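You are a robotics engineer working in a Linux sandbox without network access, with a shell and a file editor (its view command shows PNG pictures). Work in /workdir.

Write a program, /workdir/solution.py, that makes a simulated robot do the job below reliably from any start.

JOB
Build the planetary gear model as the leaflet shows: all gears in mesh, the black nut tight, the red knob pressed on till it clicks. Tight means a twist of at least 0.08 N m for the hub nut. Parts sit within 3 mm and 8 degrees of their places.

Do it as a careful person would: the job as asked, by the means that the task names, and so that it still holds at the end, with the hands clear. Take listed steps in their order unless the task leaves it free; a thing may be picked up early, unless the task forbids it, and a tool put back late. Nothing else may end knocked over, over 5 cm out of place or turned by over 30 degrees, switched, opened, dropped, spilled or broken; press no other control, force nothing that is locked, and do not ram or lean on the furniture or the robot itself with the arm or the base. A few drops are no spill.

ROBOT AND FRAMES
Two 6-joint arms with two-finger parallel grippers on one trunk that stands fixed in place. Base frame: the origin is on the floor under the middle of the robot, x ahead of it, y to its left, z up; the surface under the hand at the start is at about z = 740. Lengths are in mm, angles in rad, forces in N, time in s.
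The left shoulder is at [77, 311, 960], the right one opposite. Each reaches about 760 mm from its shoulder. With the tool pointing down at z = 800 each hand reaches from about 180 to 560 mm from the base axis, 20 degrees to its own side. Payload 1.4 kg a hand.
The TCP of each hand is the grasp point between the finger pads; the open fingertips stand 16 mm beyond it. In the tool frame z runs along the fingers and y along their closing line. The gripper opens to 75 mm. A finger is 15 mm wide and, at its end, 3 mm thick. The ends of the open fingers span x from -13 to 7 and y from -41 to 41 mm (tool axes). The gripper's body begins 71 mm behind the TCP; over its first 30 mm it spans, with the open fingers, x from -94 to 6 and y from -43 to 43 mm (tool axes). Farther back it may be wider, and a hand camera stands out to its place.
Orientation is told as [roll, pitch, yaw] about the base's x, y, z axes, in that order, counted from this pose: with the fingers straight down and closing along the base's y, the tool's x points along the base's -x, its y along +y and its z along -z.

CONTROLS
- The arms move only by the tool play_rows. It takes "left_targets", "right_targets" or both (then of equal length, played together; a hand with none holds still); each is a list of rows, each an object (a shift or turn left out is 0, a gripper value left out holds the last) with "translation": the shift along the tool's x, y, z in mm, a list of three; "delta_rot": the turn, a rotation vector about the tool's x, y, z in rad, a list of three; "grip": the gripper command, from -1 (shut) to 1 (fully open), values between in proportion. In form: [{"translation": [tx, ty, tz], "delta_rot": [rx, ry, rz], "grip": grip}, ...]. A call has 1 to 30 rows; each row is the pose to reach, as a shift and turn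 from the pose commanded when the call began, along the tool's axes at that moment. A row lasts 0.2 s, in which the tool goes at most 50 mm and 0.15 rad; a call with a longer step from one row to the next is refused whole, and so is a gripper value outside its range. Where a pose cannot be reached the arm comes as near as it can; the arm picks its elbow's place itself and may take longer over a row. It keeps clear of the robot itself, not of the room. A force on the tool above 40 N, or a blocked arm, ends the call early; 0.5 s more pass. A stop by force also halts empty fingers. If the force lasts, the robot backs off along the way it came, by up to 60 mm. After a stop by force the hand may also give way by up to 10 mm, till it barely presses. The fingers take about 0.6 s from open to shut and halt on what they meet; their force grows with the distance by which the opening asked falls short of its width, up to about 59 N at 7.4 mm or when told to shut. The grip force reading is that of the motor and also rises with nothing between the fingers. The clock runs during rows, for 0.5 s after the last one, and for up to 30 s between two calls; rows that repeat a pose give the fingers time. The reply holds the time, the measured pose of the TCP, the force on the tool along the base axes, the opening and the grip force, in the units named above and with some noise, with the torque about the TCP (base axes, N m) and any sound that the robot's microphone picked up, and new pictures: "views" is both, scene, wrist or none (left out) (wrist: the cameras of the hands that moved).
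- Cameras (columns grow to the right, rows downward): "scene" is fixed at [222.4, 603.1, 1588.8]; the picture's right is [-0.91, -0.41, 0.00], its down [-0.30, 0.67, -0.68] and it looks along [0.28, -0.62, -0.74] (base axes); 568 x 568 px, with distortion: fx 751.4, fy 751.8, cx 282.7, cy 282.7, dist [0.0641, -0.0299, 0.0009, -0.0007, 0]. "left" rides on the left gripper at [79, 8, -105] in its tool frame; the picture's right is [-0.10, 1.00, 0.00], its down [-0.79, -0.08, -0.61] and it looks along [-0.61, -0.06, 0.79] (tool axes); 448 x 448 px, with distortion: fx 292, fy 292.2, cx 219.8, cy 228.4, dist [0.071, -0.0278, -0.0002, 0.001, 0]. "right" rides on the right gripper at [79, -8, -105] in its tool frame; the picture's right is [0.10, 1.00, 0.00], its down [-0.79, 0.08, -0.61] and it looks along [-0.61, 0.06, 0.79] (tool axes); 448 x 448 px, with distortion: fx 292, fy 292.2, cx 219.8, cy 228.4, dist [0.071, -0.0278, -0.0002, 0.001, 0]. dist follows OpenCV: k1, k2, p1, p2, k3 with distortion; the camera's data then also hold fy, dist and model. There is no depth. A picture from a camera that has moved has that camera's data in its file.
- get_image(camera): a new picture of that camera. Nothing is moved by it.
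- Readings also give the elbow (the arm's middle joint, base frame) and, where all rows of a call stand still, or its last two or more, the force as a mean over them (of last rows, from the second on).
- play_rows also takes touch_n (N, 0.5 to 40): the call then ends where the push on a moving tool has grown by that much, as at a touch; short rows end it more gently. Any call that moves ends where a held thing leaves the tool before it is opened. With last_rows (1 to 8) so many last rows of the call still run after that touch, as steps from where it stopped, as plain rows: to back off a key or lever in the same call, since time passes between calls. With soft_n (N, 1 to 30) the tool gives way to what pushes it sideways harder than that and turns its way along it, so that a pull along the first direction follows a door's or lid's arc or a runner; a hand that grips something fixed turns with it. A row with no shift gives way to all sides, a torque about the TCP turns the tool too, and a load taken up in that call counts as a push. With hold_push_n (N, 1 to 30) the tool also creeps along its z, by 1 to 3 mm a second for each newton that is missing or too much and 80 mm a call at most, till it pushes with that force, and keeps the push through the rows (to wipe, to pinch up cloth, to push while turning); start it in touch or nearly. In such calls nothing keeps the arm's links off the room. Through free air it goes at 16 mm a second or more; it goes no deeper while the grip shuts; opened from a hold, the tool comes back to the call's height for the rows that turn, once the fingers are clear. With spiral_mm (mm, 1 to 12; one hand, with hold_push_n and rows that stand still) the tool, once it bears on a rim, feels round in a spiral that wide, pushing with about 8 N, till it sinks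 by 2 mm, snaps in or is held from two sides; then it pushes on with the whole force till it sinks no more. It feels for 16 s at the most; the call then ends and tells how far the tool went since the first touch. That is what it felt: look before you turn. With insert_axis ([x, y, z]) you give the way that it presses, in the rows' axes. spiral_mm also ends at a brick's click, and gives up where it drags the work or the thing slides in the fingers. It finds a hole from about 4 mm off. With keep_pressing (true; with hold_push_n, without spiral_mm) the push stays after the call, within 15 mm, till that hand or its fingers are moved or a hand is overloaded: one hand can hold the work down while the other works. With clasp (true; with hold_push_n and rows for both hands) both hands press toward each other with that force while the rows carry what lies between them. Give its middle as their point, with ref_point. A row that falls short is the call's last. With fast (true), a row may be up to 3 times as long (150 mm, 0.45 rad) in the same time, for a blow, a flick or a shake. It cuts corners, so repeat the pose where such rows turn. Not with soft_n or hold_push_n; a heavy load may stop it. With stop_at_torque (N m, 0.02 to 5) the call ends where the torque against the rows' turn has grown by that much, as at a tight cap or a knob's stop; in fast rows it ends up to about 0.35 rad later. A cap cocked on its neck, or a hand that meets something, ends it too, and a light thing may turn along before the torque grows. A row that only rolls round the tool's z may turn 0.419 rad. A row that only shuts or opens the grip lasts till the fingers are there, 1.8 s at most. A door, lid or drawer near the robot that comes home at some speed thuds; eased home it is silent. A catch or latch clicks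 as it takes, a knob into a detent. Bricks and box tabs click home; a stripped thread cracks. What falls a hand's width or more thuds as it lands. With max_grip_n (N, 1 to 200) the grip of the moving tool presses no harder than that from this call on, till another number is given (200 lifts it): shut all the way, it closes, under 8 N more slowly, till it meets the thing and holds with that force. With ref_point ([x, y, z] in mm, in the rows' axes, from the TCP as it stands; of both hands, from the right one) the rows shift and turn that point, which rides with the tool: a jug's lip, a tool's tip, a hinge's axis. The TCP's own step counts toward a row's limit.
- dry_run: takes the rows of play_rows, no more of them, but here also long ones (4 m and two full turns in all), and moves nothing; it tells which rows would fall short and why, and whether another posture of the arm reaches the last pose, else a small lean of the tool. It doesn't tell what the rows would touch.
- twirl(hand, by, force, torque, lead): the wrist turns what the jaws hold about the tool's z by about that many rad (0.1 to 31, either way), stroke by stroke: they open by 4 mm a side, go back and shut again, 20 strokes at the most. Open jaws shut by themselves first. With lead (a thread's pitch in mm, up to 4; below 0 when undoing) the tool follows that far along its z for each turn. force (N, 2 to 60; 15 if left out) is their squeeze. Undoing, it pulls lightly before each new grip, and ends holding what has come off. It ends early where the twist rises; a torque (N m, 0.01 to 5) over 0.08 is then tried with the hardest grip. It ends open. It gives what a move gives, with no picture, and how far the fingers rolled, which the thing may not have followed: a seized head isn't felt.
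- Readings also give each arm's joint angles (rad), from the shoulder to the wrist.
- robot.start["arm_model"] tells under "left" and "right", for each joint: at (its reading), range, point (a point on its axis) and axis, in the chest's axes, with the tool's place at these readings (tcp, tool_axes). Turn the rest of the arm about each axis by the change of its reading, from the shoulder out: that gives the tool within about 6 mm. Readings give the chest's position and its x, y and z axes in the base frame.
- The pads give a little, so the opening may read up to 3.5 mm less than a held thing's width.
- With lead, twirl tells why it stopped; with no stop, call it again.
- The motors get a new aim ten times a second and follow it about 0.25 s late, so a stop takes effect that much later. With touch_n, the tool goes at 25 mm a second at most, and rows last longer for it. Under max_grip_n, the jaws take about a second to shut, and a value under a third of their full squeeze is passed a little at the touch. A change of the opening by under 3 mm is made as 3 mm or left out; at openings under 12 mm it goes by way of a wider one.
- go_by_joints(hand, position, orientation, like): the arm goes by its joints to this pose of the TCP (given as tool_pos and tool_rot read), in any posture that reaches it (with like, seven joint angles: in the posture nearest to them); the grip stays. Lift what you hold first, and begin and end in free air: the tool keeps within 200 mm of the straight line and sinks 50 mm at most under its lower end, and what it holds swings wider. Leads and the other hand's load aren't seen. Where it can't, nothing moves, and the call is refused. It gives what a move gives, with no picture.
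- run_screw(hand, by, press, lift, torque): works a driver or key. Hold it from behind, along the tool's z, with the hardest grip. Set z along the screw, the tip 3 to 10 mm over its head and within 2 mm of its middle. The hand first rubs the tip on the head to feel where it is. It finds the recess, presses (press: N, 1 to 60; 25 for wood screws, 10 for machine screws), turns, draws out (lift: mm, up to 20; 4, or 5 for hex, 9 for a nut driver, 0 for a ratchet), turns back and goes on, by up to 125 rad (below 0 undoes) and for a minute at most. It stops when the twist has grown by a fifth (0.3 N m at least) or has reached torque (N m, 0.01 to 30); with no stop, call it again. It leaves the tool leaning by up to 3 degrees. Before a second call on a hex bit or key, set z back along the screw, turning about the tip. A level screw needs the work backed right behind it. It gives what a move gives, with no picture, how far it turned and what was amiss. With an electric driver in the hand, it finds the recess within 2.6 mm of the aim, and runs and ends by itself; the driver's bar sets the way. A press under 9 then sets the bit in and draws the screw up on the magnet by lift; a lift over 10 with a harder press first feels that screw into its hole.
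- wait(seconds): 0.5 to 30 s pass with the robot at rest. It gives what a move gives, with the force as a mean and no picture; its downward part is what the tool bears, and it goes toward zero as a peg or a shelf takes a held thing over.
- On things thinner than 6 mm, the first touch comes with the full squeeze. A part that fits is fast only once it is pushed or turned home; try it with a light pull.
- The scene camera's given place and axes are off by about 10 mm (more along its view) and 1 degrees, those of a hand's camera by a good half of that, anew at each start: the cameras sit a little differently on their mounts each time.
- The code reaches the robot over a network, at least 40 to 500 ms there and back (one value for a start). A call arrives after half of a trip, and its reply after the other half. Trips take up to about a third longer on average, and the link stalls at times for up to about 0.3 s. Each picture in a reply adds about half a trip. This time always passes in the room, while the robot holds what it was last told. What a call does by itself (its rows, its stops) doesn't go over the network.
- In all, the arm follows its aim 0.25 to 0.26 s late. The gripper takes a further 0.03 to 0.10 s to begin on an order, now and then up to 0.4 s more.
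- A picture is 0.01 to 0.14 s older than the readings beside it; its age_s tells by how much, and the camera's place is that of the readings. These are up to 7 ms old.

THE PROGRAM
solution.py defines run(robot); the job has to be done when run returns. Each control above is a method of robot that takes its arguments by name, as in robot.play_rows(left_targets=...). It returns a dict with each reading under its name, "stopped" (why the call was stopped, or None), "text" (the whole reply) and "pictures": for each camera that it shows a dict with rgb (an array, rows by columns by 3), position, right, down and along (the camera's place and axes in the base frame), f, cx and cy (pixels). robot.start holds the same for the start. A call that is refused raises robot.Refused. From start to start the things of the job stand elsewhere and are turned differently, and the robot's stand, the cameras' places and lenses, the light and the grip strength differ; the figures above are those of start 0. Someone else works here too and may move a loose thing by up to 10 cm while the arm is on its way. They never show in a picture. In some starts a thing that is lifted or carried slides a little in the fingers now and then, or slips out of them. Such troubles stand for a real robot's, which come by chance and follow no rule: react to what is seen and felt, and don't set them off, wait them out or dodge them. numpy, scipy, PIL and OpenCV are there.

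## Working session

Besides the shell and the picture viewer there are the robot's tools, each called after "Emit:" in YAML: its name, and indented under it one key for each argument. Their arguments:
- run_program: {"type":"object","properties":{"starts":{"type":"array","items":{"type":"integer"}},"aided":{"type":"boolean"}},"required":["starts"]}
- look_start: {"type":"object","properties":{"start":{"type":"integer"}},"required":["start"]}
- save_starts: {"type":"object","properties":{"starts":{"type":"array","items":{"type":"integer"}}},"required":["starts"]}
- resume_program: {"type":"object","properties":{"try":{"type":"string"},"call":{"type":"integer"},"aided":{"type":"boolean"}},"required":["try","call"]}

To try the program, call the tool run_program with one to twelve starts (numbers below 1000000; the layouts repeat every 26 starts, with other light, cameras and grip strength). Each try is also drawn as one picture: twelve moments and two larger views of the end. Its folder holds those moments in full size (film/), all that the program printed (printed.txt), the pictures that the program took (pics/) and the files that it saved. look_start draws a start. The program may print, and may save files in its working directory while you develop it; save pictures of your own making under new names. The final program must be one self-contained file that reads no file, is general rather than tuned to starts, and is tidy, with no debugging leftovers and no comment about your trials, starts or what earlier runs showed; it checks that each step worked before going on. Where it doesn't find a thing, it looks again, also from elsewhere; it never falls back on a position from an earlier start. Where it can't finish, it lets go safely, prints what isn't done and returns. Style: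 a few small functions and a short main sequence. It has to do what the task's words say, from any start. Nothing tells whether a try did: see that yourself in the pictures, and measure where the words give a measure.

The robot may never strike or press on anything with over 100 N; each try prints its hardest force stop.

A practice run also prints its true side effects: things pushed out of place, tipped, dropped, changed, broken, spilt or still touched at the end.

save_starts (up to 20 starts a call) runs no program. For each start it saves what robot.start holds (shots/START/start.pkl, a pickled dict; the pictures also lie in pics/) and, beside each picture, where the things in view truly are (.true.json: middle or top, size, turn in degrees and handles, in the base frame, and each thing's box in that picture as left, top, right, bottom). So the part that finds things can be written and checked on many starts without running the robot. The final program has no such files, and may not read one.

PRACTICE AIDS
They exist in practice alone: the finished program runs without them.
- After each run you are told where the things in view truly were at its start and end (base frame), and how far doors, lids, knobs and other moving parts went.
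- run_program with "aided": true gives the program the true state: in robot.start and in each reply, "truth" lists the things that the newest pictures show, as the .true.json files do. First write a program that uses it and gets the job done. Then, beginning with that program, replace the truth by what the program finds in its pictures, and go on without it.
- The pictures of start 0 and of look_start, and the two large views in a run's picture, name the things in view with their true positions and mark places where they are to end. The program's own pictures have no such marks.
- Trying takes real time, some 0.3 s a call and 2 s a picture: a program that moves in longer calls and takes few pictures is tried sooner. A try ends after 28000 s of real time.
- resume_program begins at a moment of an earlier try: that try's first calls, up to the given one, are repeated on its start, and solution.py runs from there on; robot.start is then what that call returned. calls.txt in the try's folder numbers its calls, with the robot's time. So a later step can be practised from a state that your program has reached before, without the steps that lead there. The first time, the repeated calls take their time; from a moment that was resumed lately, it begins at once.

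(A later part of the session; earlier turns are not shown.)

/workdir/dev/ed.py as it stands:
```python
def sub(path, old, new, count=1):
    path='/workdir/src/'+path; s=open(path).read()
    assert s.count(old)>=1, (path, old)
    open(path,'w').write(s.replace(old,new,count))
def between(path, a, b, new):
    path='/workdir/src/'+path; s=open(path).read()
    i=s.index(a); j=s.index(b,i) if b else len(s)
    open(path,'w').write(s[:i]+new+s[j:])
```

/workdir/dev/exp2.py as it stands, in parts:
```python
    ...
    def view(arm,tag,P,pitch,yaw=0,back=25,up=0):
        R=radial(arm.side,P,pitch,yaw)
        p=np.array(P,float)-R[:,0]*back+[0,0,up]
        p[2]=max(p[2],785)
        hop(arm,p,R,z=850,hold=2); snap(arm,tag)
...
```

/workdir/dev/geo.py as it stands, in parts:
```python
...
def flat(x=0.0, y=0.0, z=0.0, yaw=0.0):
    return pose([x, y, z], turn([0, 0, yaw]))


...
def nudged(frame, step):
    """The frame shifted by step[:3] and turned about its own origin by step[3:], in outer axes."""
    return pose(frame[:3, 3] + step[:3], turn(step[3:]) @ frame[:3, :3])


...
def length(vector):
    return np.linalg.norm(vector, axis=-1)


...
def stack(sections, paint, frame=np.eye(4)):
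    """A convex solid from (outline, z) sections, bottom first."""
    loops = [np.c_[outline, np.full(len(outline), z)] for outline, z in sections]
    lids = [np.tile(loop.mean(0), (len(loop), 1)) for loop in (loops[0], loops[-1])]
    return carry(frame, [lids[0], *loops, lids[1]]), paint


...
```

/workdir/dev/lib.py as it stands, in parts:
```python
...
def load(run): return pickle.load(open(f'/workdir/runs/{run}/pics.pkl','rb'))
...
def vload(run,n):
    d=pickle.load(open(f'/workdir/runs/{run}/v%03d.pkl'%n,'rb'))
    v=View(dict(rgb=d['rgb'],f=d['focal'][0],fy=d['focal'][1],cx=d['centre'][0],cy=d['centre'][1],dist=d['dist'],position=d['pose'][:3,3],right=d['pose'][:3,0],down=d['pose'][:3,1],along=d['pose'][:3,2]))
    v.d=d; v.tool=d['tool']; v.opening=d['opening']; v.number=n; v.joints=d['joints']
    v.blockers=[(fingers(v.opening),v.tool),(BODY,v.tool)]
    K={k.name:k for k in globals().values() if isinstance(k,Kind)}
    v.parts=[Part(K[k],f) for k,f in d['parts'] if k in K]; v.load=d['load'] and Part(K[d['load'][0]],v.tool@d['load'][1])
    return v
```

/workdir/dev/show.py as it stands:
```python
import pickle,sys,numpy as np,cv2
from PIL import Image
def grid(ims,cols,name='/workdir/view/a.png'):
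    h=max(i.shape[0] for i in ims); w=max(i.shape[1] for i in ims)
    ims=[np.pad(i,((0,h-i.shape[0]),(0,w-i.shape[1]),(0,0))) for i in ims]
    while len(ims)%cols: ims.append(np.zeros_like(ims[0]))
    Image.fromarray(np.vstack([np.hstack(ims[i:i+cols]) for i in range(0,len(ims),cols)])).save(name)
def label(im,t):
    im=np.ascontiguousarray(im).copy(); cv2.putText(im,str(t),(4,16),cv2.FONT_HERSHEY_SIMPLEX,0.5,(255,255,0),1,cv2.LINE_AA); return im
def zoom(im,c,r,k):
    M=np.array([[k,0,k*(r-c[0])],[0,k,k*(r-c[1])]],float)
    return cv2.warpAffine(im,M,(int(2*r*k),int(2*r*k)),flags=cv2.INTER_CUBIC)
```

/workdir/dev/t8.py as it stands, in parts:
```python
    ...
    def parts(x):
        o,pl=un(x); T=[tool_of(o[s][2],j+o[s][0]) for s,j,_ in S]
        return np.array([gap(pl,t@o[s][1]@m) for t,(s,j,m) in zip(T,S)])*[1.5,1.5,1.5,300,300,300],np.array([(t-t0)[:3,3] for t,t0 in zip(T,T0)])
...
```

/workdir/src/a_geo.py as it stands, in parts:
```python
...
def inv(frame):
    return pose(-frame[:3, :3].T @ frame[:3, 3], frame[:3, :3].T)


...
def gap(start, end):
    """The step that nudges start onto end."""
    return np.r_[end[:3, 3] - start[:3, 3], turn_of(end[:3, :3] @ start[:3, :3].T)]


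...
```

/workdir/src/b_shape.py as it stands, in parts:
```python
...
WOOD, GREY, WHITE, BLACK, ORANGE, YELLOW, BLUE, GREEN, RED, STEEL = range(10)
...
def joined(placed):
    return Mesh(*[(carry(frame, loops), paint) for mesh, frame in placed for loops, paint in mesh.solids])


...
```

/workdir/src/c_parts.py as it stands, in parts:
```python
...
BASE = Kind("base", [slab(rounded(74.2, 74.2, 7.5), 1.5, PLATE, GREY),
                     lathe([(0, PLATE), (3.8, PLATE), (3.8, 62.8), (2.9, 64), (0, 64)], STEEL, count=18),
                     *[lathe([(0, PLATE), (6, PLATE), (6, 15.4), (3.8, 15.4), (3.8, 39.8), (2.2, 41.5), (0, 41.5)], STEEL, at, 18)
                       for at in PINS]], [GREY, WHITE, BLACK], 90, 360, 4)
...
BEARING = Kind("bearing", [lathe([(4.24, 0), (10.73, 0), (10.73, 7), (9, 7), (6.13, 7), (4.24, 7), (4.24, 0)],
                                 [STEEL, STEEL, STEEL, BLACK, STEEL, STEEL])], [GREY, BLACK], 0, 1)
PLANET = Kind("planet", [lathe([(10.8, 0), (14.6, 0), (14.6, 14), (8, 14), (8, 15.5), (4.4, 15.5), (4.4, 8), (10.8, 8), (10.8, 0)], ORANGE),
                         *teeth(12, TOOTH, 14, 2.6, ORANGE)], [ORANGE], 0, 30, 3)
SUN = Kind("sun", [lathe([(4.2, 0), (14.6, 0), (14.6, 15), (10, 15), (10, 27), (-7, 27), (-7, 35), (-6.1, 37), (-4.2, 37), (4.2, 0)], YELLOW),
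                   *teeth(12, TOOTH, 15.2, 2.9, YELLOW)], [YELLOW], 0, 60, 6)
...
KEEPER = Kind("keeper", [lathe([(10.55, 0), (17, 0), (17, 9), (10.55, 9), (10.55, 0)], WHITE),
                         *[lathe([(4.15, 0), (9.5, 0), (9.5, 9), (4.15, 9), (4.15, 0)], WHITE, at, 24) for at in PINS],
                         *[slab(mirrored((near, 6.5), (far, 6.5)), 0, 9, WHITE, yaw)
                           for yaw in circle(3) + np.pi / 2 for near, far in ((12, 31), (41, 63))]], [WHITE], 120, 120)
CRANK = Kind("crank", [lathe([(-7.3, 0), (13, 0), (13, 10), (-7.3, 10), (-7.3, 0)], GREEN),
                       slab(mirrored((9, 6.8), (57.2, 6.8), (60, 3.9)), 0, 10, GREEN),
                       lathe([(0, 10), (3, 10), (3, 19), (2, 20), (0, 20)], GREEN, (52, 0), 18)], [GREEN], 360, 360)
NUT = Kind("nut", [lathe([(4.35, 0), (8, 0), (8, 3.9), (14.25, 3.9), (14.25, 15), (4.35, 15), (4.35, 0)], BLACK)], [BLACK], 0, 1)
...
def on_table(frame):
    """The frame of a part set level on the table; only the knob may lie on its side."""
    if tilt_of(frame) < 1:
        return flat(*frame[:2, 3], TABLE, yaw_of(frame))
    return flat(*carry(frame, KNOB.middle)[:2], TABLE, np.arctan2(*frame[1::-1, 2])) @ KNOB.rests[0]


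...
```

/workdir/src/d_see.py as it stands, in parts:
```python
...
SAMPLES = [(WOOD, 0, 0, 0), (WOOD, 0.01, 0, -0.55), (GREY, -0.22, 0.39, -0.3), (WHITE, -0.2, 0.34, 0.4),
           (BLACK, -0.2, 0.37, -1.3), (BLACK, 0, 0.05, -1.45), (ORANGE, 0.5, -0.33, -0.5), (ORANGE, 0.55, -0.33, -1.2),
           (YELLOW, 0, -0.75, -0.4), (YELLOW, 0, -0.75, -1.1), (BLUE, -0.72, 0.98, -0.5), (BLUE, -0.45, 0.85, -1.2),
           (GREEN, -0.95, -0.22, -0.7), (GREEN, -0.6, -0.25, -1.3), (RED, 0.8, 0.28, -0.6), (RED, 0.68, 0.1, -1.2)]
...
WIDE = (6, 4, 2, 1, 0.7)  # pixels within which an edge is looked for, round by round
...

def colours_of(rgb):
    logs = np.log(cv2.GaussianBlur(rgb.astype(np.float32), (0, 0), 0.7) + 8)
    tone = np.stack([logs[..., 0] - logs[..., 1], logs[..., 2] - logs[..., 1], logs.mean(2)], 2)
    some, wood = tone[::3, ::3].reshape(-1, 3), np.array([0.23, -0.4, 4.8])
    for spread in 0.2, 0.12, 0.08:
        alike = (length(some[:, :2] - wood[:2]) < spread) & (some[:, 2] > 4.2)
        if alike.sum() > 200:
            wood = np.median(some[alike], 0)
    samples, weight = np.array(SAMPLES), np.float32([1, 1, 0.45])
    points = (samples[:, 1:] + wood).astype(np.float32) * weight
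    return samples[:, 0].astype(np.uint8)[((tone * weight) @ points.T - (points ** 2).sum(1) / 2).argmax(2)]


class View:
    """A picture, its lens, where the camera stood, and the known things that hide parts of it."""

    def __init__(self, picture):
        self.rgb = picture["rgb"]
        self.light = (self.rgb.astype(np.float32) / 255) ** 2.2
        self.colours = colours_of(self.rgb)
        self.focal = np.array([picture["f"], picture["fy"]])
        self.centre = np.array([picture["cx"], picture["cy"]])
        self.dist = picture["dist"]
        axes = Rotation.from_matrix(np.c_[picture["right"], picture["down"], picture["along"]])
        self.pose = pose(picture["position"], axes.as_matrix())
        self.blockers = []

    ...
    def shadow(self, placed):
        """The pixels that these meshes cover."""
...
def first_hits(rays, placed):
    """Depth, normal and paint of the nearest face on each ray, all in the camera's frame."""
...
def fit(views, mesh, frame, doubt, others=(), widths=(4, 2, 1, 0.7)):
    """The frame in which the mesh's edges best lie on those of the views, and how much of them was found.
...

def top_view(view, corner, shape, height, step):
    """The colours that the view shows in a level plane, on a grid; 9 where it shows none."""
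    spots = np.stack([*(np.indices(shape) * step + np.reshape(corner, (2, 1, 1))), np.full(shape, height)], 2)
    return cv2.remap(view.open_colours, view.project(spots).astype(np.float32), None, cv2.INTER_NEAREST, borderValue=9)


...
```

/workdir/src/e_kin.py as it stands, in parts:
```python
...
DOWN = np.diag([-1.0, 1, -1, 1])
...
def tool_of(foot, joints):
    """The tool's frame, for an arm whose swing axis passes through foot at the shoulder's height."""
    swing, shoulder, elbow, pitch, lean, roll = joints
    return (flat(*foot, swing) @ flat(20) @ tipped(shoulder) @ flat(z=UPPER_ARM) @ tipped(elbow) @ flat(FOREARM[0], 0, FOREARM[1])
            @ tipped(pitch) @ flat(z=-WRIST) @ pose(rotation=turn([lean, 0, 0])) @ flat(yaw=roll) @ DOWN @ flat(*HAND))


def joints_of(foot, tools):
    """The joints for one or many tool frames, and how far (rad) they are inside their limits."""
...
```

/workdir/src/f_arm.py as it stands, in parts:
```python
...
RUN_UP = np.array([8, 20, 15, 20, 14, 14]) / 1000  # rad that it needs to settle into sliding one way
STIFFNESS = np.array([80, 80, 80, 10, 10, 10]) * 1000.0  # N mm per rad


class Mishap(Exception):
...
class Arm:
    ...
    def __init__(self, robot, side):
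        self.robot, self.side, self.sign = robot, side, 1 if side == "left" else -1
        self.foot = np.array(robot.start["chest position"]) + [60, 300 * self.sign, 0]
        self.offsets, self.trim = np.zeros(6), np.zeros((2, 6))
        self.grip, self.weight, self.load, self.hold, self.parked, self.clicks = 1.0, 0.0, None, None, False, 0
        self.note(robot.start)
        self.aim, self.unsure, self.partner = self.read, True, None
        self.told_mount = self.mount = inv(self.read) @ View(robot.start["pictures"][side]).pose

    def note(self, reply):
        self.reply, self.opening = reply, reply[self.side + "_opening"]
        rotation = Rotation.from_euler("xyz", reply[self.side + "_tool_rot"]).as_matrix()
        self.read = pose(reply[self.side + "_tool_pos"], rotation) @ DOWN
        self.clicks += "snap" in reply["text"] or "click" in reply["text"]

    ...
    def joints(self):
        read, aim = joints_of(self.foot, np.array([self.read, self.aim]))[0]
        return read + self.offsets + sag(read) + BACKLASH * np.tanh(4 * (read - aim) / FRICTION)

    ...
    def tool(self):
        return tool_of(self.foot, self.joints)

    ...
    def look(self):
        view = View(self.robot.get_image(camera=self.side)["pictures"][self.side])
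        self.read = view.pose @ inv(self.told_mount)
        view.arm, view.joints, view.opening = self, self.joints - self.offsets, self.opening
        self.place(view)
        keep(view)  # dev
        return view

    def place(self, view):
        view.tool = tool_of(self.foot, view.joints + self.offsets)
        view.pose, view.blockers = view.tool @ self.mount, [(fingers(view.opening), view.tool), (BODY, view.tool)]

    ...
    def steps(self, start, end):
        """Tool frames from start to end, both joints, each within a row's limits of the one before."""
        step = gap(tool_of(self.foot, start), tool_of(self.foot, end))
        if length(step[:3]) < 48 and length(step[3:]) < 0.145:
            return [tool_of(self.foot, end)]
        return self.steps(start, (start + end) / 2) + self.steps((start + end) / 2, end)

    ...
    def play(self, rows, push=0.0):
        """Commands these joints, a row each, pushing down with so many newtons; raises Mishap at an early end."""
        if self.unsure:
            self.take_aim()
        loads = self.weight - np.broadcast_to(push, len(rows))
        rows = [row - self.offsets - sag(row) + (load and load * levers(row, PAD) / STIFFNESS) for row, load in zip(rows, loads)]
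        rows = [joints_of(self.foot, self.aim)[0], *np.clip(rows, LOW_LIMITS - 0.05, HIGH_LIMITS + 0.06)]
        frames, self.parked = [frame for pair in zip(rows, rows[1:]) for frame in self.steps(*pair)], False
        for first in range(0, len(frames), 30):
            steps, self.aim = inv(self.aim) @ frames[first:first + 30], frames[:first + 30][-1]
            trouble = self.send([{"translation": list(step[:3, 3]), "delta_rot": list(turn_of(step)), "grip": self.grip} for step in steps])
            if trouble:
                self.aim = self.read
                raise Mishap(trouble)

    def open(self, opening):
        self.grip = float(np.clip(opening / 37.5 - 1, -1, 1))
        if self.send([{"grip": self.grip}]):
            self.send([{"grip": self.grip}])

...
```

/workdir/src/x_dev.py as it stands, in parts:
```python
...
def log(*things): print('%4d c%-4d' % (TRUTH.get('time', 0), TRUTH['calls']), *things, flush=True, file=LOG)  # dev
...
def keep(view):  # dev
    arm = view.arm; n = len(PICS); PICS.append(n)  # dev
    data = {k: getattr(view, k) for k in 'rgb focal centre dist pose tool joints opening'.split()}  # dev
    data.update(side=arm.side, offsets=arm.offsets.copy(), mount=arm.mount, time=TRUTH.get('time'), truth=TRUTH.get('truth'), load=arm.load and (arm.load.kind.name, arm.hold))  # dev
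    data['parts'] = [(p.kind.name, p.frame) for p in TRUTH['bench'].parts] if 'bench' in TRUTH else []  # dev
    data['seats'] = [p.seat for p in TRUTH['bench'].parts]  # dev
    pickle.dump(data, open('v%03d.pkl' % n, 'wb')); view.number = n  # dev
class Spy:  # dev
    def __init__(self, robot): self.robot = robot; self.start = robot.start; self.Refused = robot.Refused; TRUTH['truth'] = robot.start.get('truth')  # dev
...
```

```bash
cd /workdir/dev; cat > t12.py <<'EOF'
from lib import *
import collections
cases=pickle.load(open('basecases.pkl','rb'))
R=collections.defaultdict(list)
for name,n,kind,e,target,et in cases[::2]:
    if abs(et[2])>4 or length(e)>10: continue
    v=vload(name,n); w=vload(name,n+1); old=v.parts[0].frame
    held=[(v.load.kind.mesh,v.tool@w.d['load'][1])]
    built=[(p.kind,s) for p,s in zip(v.parts,v.d['seats']) if s is not None and not (p.kind is v.load.kind and length((old@s)[:2,3]-v.load.frame[:2,3])<15)]
    guess=on_table(old); out=[]
    for use in (),(KEEPER,BEARING),(KEEPER,BEARING,PLANET,SUN,NUT,CRANK):
        mesh=joined([(BASE.mesh,np.eye(4))]+[(k.mesh,s) for k,s in built if k in use])
        f,s=fit([v],mesh,guess,[6,6,4,.001,.001,.03],held+[(k.mesh,guess@s) for k,s in built if k not in use],(8,)+WIDE)
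        out.append([*(v.tool[:3,:3].T@(target-f[:3,3])),s])
    R[kind].append(out)
    if length(np.array(out)[:,:2]).max()>2.3: print(name,n,kind,np.array(out).round(2).tolist(),flush=True)
for k,r in R.items():
    r=np.array(r); print(k,len(r),'rms',np.sqrt((r[...,:3]**2).mean(0)).round(2).tolist(),'max',length(r[...,:2]).max(0),'minsup',r[...,3].min(0))
EOF
time python t12.py
```

```text
025_start29 173 knob [[2.44, 0.42, 0.13, 0.5], [2.2, 0.44, -0.27, 0.51], [2.19, 0.45, -0.47, 0.39]]
025_start34 182 knob [[1.22, -2.71, -1.15, 0.49], [-0.16, -1.77, -0.35, 0.5], [-0.26, -1.81, -0.24, 0.41]]
025_start35 172 knob [[3.3, -0.28, -0.18, 0.43], [0.51, 0.4, -1.05, 0.53], [0.49, 0.39, -1.01, 0.45]]
025_start35 174 knob [[3.15, -0.46, 0.09, 0.43], [0.42, 0.23, -0.68, 0.52], [0.42, 0.26, -0.74, 0.44]]
025_start35 176 knob [[3.18, 0.09, -0.53, 0.4], [0.3, 0.58, -1.28, 0.53], [0.31, 0.56, -1.27, 0.44]]
025_start35 178 knob [[3.8, -0.13, -0.0, 0.41], [1.24, 0.64, -1.0, 0.5], [1.24, 0.63, -1.02, 0.42]]
025_start35 180 knob [[2.38, -0.2, 0.18, 0.46], [-0.03, 0.17, -0.05, 0.49], [0.2, 0.57, -0.78, 0.46]]
025_start36 35 bearing [[2.05, 1.2, -0.27, 0.6], [2.05, 1.2, -0.27, 0.6], [2.05, 1.2, -0.27, 0.6]]
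025_start36 66 bearing [[-2.01, 1.35, 0.15, 0.61], [-2.02, 1.34, 0.11, 0.58], [-2.02, 1.34, 0.11, 0.58]]
025_start36 68 bearing [[-2.4, 0.95, 0.75, 0.57], [-2.41, 0.96, 0.75, 0.55], [-2.41, 0.96, 0.75, 0.55]]
025_start36 70 bearing [[-2.74, 0.65, 1.48, 0.51], [-2.74, 0.68, 1.5, 0.51], [-2.74, 0.68, 1.5, 0.51]]
025_start37 112 planet [[1.11, 2.14, -0.81, 0.49], [1.03, 2.19, -0.74, 0.49], [1.03, 2.3, -0.73, 0.49]]
025_start37 199 knob [[4.13, 2.2, -1.38, 0.44], [0.88, 2.17, -1.42, 0.52], [0.82, 2.22, -1.26, 0.45]]
025_start37 201 knob [[5.17, 1.59, -1.32, 0.4], [1.26, 1.66, -1.32, 0.51], [1.22, 1.65, -1.31, 0.42]]
025_start37 203 knob [[4.48, 1.31, -1.39, 0.4], [0.67, 1.41, -1.18, 0.5], [0.62, 1.41, -1.12, 0.41]]
025_start37 205 knob [[4.77, 1.26, -1.48, 0.4], [0.94, 1.59, -1.45, 0.51], [0.93, 1.64, -1.41, 0.42]]
025_start37 215 knob [[0.7, 2.4, 1.24, 0.47], [0.62, 2.43, 1.02, 0.49], [0.57, 2.45, 1.01, 0.38]]
025_start37 249 knob [[3.73, 0.98, -0.28, 0.43], [0.06, 1.15, -0.17, 0.53], [0.08, 1.27, -0.26, 0.43]]
025_start37 251 knob [[4.3, 1.22, -0.35, 0.39], [0.62, 1.44, 0.05, 0.51], [0.63, 1.51, 0.05, 0.4]]
025_start37 253 knob [[4.14, 1.49, -1.54, 0.4], [0.55, 1.69, -1.09, 0.51], [0.55, 1.72, -1.12, 0.39]]
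025_start37 255 knob [[4.43, 0.8, -1.09, 0.41], [0.56, 1.14, -0.85, 0.51], [0.55, 1.11, -0.81, 0.39]]
025_start37 257 knob [[3.73, 1.23, 1.2, 0.43], [-0.44, 1.81, 1.02, 0.55], [-0.46, 1.93, 1.08, 0.42]]
025_start37 279 knob [[3.15, 0.89, -0.98, 0.42], [0.24, 0.84, -0.45, 0.52], [0.28, 1.02, -0.43, 0.43]]
025_start37 281 knob [[4.32, 1.58, -0.75, 0.4], [0.23, 1.73, -0.29, 0.51], [0.19, 1.72, -0.25, 0.41]]
025_start37 283 knob [[5.04, 0.63, -1.49, 0.39], [1.24, 0.92, -1.13, 0.52], [1.22, 0.93, -1.08, 0.4]]
bearing 94 rms [[1.05, 0.69, 1.0], [1.04, 0.69, 1.05], [1.04, 0.69, 1.05]] max [2.81 2.82 2.82] minsup [0.44 0.44 0.44]
planet 60 rms [[0.65, 0.79, 0.83], [0.7, 0.78, 0.83], [0.69, 0.81, 0.86]] max [2.41 2.42 2.52] minsup [0.41 0.41 0.36]
sun 22 rms [[0.74, 0.58, 0.63], [0.74, 0.56, 0.67], [0.59, 0.61, 0.65]] max [1.34 1.34 1.26] minsup [0.53 0.53 0.34]
ring 24 rms [[0.96, 0.79, 0.69], [0.97, 0.79, 0.7], [1.0, 0.69, 1.12]] max [2.25 2.25 2.  ] minsup [0.4 0.4 0.3]
nut 13 rms [[1.18, 0.46, 1.32], [1.07, 0.48, 1.31], [1.04, 0.43, 1.25]] max [1.98 1.94 1.9 ] minsup [0.53 0.52 0.37]
knob 38 rms [[2.81, 1.22, 0.85], [0.85, 1.25, 0.88], [0.83, 1.28, 0.86]] max [5.41 2.51 2.51] minsup [0.39 0.49 0.38]
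real	4m51.066s
user	4m47.933s
sys	0m2.687s
```

```bash
cd /workdir/runs; grep -il "left the\|slipped" */log.txt */printed.txt; for f in $(grep -il "left the\|slipped" */log.txt); do echo == $f; grep -i -B7 -A9 "left the\|slipped" $f | grep -v land | cut -c1-230; done | head -120
```

```text
025_start30/log.txt
025_start37/log.txt
022_start5/printed.txt
== 025_start30/log.txt
 681 c315    noticed 100 ring [ 452.4 -368.4  747.9] [-0.3 -1.8  0.4] TRUE-me [-4.4  5.4 -0.9] foot [740.0, 755.0] tilt 0 yaw -157.0
 681 c315  plan ring right [310.  60. 740.] cost 0.69 tilt 0.02 rolls [-0.1, 0.3]
 686 c318    notice ring ['0.59', '0.59']
 686 c318    noticed 101 ring [ 452.2 -367.5  747.3] [-0.1  0.9 -0.6] TRUE-me [-4.2  4.5 -0.3] foot [740.0, 755.0] tilt 0 yaw -157.0
 694 c320     sink [ 0.1 -0.   1. ] [-0.1  0.1  0.1]
 695 c321     shut 12.2 13.4
 698 c322     robot: ['stopped in row 7 (right hand): the held thing left the tool; the commanded pose is now the measured one']
 698 c322  MISHAP Mishap('stopped in row 7 (right hand): the held thing left the tool; the commanded pose is now the measured one') 
 699 c325     resync right False [ 0.1  0.1 -0.1  0.   0.   0. ]
 706 c328  checkpoint the ring put on
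 711 c332    notice ring ['0.54']
 711 c332    noticed 102 ring [ 450.2 -370.   749.3] [ 0.6 -3.2  1.8] TRUE-me [-6.2  4.  -2.3] foot [740.0, 755.0] tilt 0 yaw -157.0
 711 c332  plan ring right [310.  60. 740.] cost 0.65 tilt 0.01 rolls [-0.1, 0.3]
 716 c335    notice ring ['0.58', '0.58']
 716 c335    noticed 103 ring [ 448.  -372.4  747.5] [-2.2 -2.5 -1.8] TRUE-me [-4.   6.4 -0.5] foot [740.0, 755.0] tilt 0 yaw -157.0
 716 c335  plan ring right [310.  60. 740.] cost 0.69 tilt 0.02 rolls [-0.1, 0.3]
 720 c338    notice ring ['0.59', '0.59']
== 025_start37/log.txt
 126 c67   plan base right [330. 220. 740.] cost 5.35 tilt 0.45 rolls [0.4, -0.0]
 129 c70     notice keeper ['0.13', '0.57']
 129 c70     noticed 26 keeper [617.6  62.9 745.8] [-0.7 -0.1  0.2] TRUE-me [-15.6  17.1  -1.8] foot [740.0, 749.0] tilt 0 yaw 90.0
 129 c70     base 26 [-0.2  0.2 -0.2  0.  -0.   0.2] 0.64
 136 c72      sink [-0.8  1.4 -1.8] [-0.1  0.1  0.4]
 137 c73      shut 7.2 7.6
 142 c75      robot: ['stopped in row 5 (right hand): the held thing left the tool; the commanded pose is now the measured one']
 142 c75   MISHAP Mishap('stopped in row 5 (right hand): the held thing left the tool; the commanded pose is now the measured one') 
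 142 c76   checkpoint the bearing put on
 144 c79      resync right False [ 0.1 -0.1  0.   0.   0.   0. ]
 148 c81     base 27 [-6.6 13.6  1.5 -0.   0.  -0.3] 0.21
 148 c81     base 27 [-32.8  -8.    0.2  -0.    0.   -0. ] 0.60
 148 c81   plan base right [330. 220. 740.] cost 5.38 tilt 0.45 rolls [0.4, -0.0]
 152 c84     notice keeper ['0.60', '0.60']
 152 c84     noticed 28 keeper [617.8  62.9 746.1] [0.1 0.  0.3] TRUE-me [-15.8  17.1  -2.1] foot [740.0, 749.0] tilt 0 yaw 90.0
 152 c84     base 28 [-1.  -0.1 -0.1  0.   0.1  0.1] 0.64
 152 c84   plan base right [330. 220. 740.] cost 5.35 tilt 0.45 rolls [0.4, -0.0]
```

```bash
cd /workdir/runs; grep -h "robot:" 02*/log.txt | sed 's/^.*robot: //; s/[0-9.]\+/N/g' | sort | uniq -c | sort -rn | cut -c1-260 | head -30; grep -c MISHAP 025*/log.txt; grep -h MISHAP 025*/log.txt | sed 's/^.*MISHAP//' | sort | uniq -c | sort -rn | cut -c1-200
```

```text
      7 ['heard: snap']
      2 ['stopped in row N (right hand): the held thing left the tool; the commanded pose is now the measured one']
      2 ['stopped in row N (left hand): the force on the tool passed its limit at N N (the readings are from after the stop); the commanded pose is now the measured one']
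      1 ['stopped in row N (right hand): the force on the tool passed its limit at N N (the readings are from after the stop); the commanded pose is now the measured one']
025_start26/log.txt:0
025_start27/log.txt:12
025_start28/log.txt:5
025_start29/log.txt:1
025_start30/log.txt:2
025_start31/log.txt:12
025_start32/log.txt:12
025_start33/log.txt:12
025_start34/log.txt:0
025_start35/log.txt:0
025_start36/log.txt:17
025_start37/log.txt:7
     12  Mishap('the planet keeps moving') 
     12  Mishap('the keeper keeps moving') 
     12  Mishap('the bearing is out of reach') 
     11  Mishap('the bearing is nowhere to be seen') 
      7  Mishap("the planet isn't where it was") 
      7  Mishap("the bearing isn't where it was") 
      5  Mishap("the planet doesn't go on") 
      4  Mishap('the planet is nowhere to be seen') 
      3  Mishap("the fingers don't get round the knob") 
      2  Mishap("the knob isn't on its seat") 
      1  Mishap('the fingers missed the knob') 
      1  Mishap('stopped in row 7 (right hand): the held thing left the tool; the commanded pose is now the measured one') 
      1  Mishap('stopped in row 5 (right hand): the held thing left the tool; the commanded pose is now the measured one') 
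      1  Mishap("the sun isn't where it was") 
      1  Mishap("the base isn't where it was") 
```

```bash
cd /workdir/runs; grep -i -B7 -A7 "left the\|slipped" 022_start5/printed.txt | grep -v land | cut -c1-200 | head -40; sed -n 73,78p 025_start37/calls.txt | cut -c1-200; sed -n 320,325p 025_start30/calls.txt | cut -c1-200; echo; echo "first hold after a grasp, big ones:"; for f in 02*/log.txt; do awk -v f=$f '/shut/{s=1} /  hold /&&s{s=0; print f,$0}' $f; done | sed 's/\[/ /; s/\]/ /' | awk '{if ($6*$6+$8*$8>6 || $9*$9+$10*$10+$11*$11>16) print}'
```

```text
 752 c359    noticed 102 nut [ 427.6 -382.8  747.4] [ 0.6 -0.5  0.4] TRUE-me [12.4 -3.2 -0.4] foot [740.0, 755.0] tilt 0 yaw -98.0
 752 c359    notice ring ['0.54'] ['0.57']
 752 c359    noticed 102 ring [ 372.3 -502.7  749.1] [ 0.8 -0.5 -0.5] TRUE-me [11.7 -3.3 -2.1] foot [740.0, 755.0] tilt 0 yaw -30.0
 759 c361     sink [ 1.8 -2.1  2. ] [-0.2 -0.5 -0.1]
 763 c362     sink [ 0.8 -0.4 -0.2] [-0.1 -0.2  0. ]
 764 c363     shut 12.5 13.4
 768 c365     robot: ['stopped in row 4 (right hand): the held thing left the tool; the commanded pose is now the measured one']
 768 c365  MISHAP Mishap('stopped in row 4 (right hand): the held thing left the tool; the commanded pose is now the measured one') 
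 771 c368     resync False [ 0.1 -0.1 -0.1 -0.  -0.  -0. ]
 774 c369  checkpoint the ring put on
 777 c372    notice ring ['0.76'] ['0.56']
 777 c372    noticed 103 ring [ 367.8 -498.7  750.1] [-0.6  2.2  2.6] TRUE-me [12.2 -3.3 -3.1] foot [740.0, 755.0] tilt 0 yaw -30.0
 777 c372  plan ring right final cost 0.09 tilt 0.00 rolls [-0.0, 0.2]
 781 c375    notice nut ['0.91'] ['0.66']
 781 c375    noticed 104 nut [ 428.2 -382.1  747.2] [ 0.5  0.7 -0.2] TRUE-me [11.8 -3.9 -0.2] foot [740.0, 755.0] tilt 0 yaw -98.0
73 137.3 s play_rows
74 139.5 s play_rows
75 142.0 s play_rows
76 142.8 s play_rows
77 144.1 s play_rows
78 145.3 s wait
320 694.5 s play_rows
321 695.7 s play_rows
322 698.4 s play_rows
323 699.4 s play_rows
324 700.7 s wait
325 701.6 s go_by_joints

first hold after a grasp, big ones:
025_start26/log.txt  871 c426    hold 129  -1.3  0.2  2.2  0.6 -0.9  0.3  0.45
025_start29/log.txt  782 c391    hold 121   4.7  0.4  2.9  0.3  1.4 -1.7  0.46
025_start30/log.txt  859 c400    hold 117  -0.1  0.1  0.5 -1.8  0.  -4.4  0.66
025_start33/log.txt  326 c152    hold 48  -2.8 -0.4 -2.9  0.  -1.1 -0.2  0.62
```

```bash
cd /workdir/dev; cat > e1.py <<'EOF'
from ed import *
# ---- pictures
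between('d_see.py','def colours_of(rgb):','class View:','''def tones_of(rgb):
    logs = np.log(cv2.GaussianBlur(rgb.astype(np.float32), (0, 0), 0.7) + 8)
    return np.stack([logs[..., 0] - logs[..., 1], logs[..., 2] - logs[..., 1], logs.mean(2)], 2)


def wood_in(rgb, wood=(0.2, -0.38, 4.8), spreads=(0.3, 0.15, 0.08)):
    """The tone of the table's wood in a picture, looked for within narrowing spreads of a guess."""
    tones = tones_of(rgb)[::3, ::3].reshape(-1, 3)
    for spread in spreads:
        alike = (length(tones[:, :2] - wood[:2]) < spread) & (tones[:, 2] > 4.2)
        if alike.sum() > 200:
            wood = np.median(tones[alike], 0)
    return wood


def colours_of(rgb, wood):
    samples, weight = np.array(SAMPLES), np.float32([1, 1, 0.45])
    points = (samples[:, 1:] + wood_in(rgb, wood, (0.12, 0.08))).astype(np.float32) * weight
    return samples[:, 0].astype(np.uint8)[((tones_of(rgb) * weight) @ points.T - (points ** 2).sum(1) / 2).argmax(2)]


''')
sub('d_see.py','def __init__(self, picture):','def __init__(self, picture, wood):')
sub('d_see.py','colours_of(self.rgb)','colours_of(self.rgb, wood)')
sub('d_see.py','def top_view(','''def colour_share(view, kind, frame, others):
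    """How much of what should show in the part's own colour does so."""
    faces = (kind.mesh.paints == kind.colours[-1]) & (((kind.mesh.quads[:, 0] - (inv(frame) @ view.pose)[:3, 3]) * kind.mesh.normals).sum(1) < 0)
    pixels = np.argwhere(view.shadow([(kind.mesh, frame)]))
    pixels = pixels[::len(pixels) // 600 + 1]
    rays = np.c_[(pixels[:, ::-1] - view.centre) / view.focal, np.ones(len(pixels))]
    rays[:, :2] -= (view.pixels(rays) - pixels[:, ::-1]) / view.focal
    own, whole = (first_hits(rays, [(mesh, inv(view.pose) @ at) for mesh, at in placed]) for placed in ([(kind.mesh, frame)], [*others, *view.blockers]))
    shown = pixels[(own[0] < whole[0]) & (own[2] == kind.colours[-1])]
    return (view.colours[tuple(shown.T)] == kind.colours[-1]).sum() / max(len(shown), 10)


def top_view(''')
sub('d_see.py','''    faces = (kind.mesh.paints == kind.colours[-1]) & (((kind.mesh.quads[:, 0] - (inv(frame) @ view.pose)[:3, 3]) * kind.mesh.normals).sum(1) < 0)
''','')
# ---- arm
between('f_arm.py','        self.foot = np.array','    def note(','''        self.told_foot = np.array(robot.start["chest position"]) + [60, 300 * self.sign, 0]
        self.grip, self.weight, self.load, self.hold, self.parked, self.clicks = 1.0, 0.0, None, None, False, 0
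        self.note(robot.start)
        self.aim, self.unsure, self.partner, self.trim = self.read, True, None, np.zeros((2, 6))
        picture = robot.start["pictures"][side]
        self.wood = wood_in(picture["rgb"][:len(picture["rgb"]) // 3])
        self.told_mount = self.seen_mount = inv(self.read) @ View(picture, self.wood).pose
        self.correct(np.zeros(15))

    def correct(self, errors):
        """Allows for these errors of the joints' readings, the camera's mount and the foot's place.
        Straight ahead of the shoulder, those of the joints turn the tool without shifting it."""
        self.errors, self.offsets, self.mount = errors, errors[:6], nudged(np.eye(4), errors[6:12]) @ self.seen_mount
        self.foot = self.told_foot + errors[12:] + (tool_of(self.told_foot, AHEAD) - tool_of(self.told_foot, AHEAD + self.offsets))[:3, 3]

''')
sub('f_arm.py','read, aim = joints_of(self.foot,','read, aim = joints_of(self.told_foot,')
sub('f_arm.py','["pictures"][self.side])','["pictures"][self.side], self.wood)')
sub('f_arm.py','gap(tool_of(self.foot, start), tool_of(self.foot, end))','gap(tool_of(self.told_foot, start), tool_of(self.told_foot, end))')
sub('f_arm.py','return [tool_of(self.foot, end)]','return [tool_of(self.told_foot, end)]')
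sub('f_arm.py','joints_of(self.foot, self.aim)','joints_of(self.told_foot, self.aim)')
sub('f_arm.py','''# N mm per rad
''','''# N mm per rad
AHEAD = joints_of(np.zeros(3), flat(300, 0, -60) @ DOWN)[0]
''')
EOF
python e1.py; sed -i "s/along=d\['pose'\]\[:3,2\]))/along=d['pose'][:3,2]),d['wood'] if 'wood' in d else wood_in(pickle.load(open(f'\/workdir\/runs\/{run}\/v%03d.pkl'%(1 if d['side']=='right' else 7),'rb'))['rgb'][:150]))/" lib.py; sed -i "s/data.update(side=arm.side,/data.update(side=arm.side, wood=arm.wood, foot=arm.foot,/" ../src/x_dev.py
cat > t13.py <<'EOF'
from lib import *
import json
for f in sorted(glob.glob('../shots/*/start.pkl'),key=lambda f:int(f.split('/')[2])):
    st=pickle.load(open(f,'rb')); n=int(f.split('/')[2]); out=[]
    for side in 'left','right':
        rgb=st['pictures'][side]['rgb']; w=wood_in(rgb[:149]); c=colours_of(rgb,w)
        out.append('%s %.2f'%(w,(c[:149]==WOOD).mean()))
    print(n,*out)
P=[]
for f in glob.glob('../shots/*/pics/*.true.json'):
    t=json.load(open(f)); t=t if isinstance(t,list) else t.get('things',t)
    for x in t:
        c=np.array(x.get('centre') or x.get('top') or x.get('middle')); P.append((x['name'],c[0],c[1],min(length(c[:2]-[60,s*300]) for s in(1,-1))))
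import collections
D=collections.defaultdict(list)
for p in P: D[p[0].rstrip(' 0123456789')].append(p[1:])
for k,v in D.items(): print(k,np.min(v,0),np.max(v,0))
EOF
python t13.py
```

```text
0 [ 0.18 -0.43  4.76] 0.72 [ 0.22 -0.45  4.89] 0.97
1 [ 0.17 -0.39  4.78] 0.60 [ 0.23 -0.41  5.  ] 0.70
2 [ 0.25 -0.39  5.06] 0.69 [ 0.24 -0.41  4.85] 0.81
3 [ 0.18 -0.39  5.02] 0.71 [ 0.23 -0.43  4.89] 0.89
4 [ 0.21 -0.44  4.88] 0.97 [ 0.25 -0.47  4.92] 0.98
5 [ 0.19 -0.39  5.02] 0.82 [ 0.2  -0.4   5.24] 0.92
6 [ 0.25 -0.36  4.88] 0.78 [ 0.21 -0.35  4.96] 0.89
7 [ 0.24 -0.39  4.77] 0.98 [ 0.19 -0.39  4.81] 0.81
8 [ 0.2  -0.37  5.01] 0.64 [ 0.25 -0.42  4.86] 0.99
9 [ 0.26 -0.46  4.82] 0.77 [ 0.27 -0.48  4.76] 1.00
10 [ 0.23 -0.4   5.  ] 0.64 [ 0.28 -0.45  4.69] 0.96
11 [ 0.21 -0.4   4.79] 0.60 [ 0.24 -0.42  4.74] 0.98
12 [ 0.25 -0.44  4.74] 0.98 [ 0.27 -0.44  4.82] 0.88
13 [ 0.16 -0.36  5.02] 1.00 [ 0.15 -0.36  4.82] 0.89
14 [ 0.27 -0.48  4.83] 0.98 [ 0.28 -0.47  4.91] 0.97
15 [ 0.21 -0.41  4.91] 0.75 [ 0.17 -0.38  4.75] 0.82
16 [ 0.25 -0.41  4.84] 1.00 [ 0.22 -0.39  4.79] 0.97
17 [ 0.22 -0.43  4.93] 0.67 [ 0.21 -0.41  4.9 ] 0.71
18 [ 0.21 -0.4   5.14] 1.00 [ 0.21 -0.4   4.9 ] 0.97
19 [ 0.2  -0.39  5.11] 0.59 [ 0.21 -0.39  4.8 ] 0.92
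20 [ 0.21 -0.43  4.92] 0.69 [ 0.22 -0.41  5.02] 0.88
21 [ 0.22 -0.43  4.94] 0.94 [ 0.24 -0.43  4.89] 0.59
22 [ 0.23 -0.41  4.91] 0.90 [ 0.22 -0.41  4.88] 0.91
23 [ 0.26 -0.42  4.97] 0.98 [ 0.26 -0.43  4.88] 0.97
24 [ 0.23 -0.36  4.83] 0.98 [ 0.22 -0.37  4.87] 0.98
25 [ 0.17 -0.4   4.94] 0.65 [ 0.18 -0.4   4.92] 0.97
26 [ 0.19 -0.37  5.07] 0.99 [ 0.32 -0.46  4.93] 0.96
27 [ 0.23 -0.39  4.98] 0.98 [ 0.2  -0.38  4.86] 0.84
28 [ 0.16 -0.36  4.91] 0.70 [ 0.15 -0.36  4.92] 0.81
29 [ 0.16 -0.34  4.87] 0.74 [ 0.23 -0.39  4.68] 0.92
32 [ 0.19 -0.33  5.01] 1.00 [ 0.18 -0.38  4.93] 1.00
36 [ 0.02 -0.25  5.07] 0.72 [ 0.15 -0.31  5.01] 1.00
39 [ 0.18 -0.34  4.93] 1.00 [ 0.15 -0.31  4.79] 1.00
47 [ 0.23 -0.44  4.84] 0.69 [ 0.27 -0.46  4.9 ] 0.61
54 [ 0.2  -0.38  5.  ] 0.74 [ 0.18 -0.34  5.12] 0.63
55 [ 0.24 -0.4   4.83] 0.72 [ 0.22 -0.41  4.82] 0.82
80 [ 0.23 -0.46  4.98] 0.69 [ 0.25 -0.42  4.77] 0.68
gear base [ 317.   -272.    283.64] [635.    63.   636.09]
ball bearing [456.    -6.   400.18] [515.   312.   495.24]
planet gear [ 303.   -273.    269.27] [768.   414.   709.69]
sun gear [ 284.  -254.   309.1] [734.  376.  693.5]
ring gear [ 432.   -479.    373.46] [ 708.   -100.    665.75]
three-armed keeper [542.    50.   494.27] [691.   372.   631.32]
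crank arm [ 283.   -482.    282.18] [712.    40.   676.93]
hub nut [ 285.   -389.    239.48] [631.    48.   579.76]
crank knob [ 333.   -438.    281.83] [644.    52.   584.14]
```

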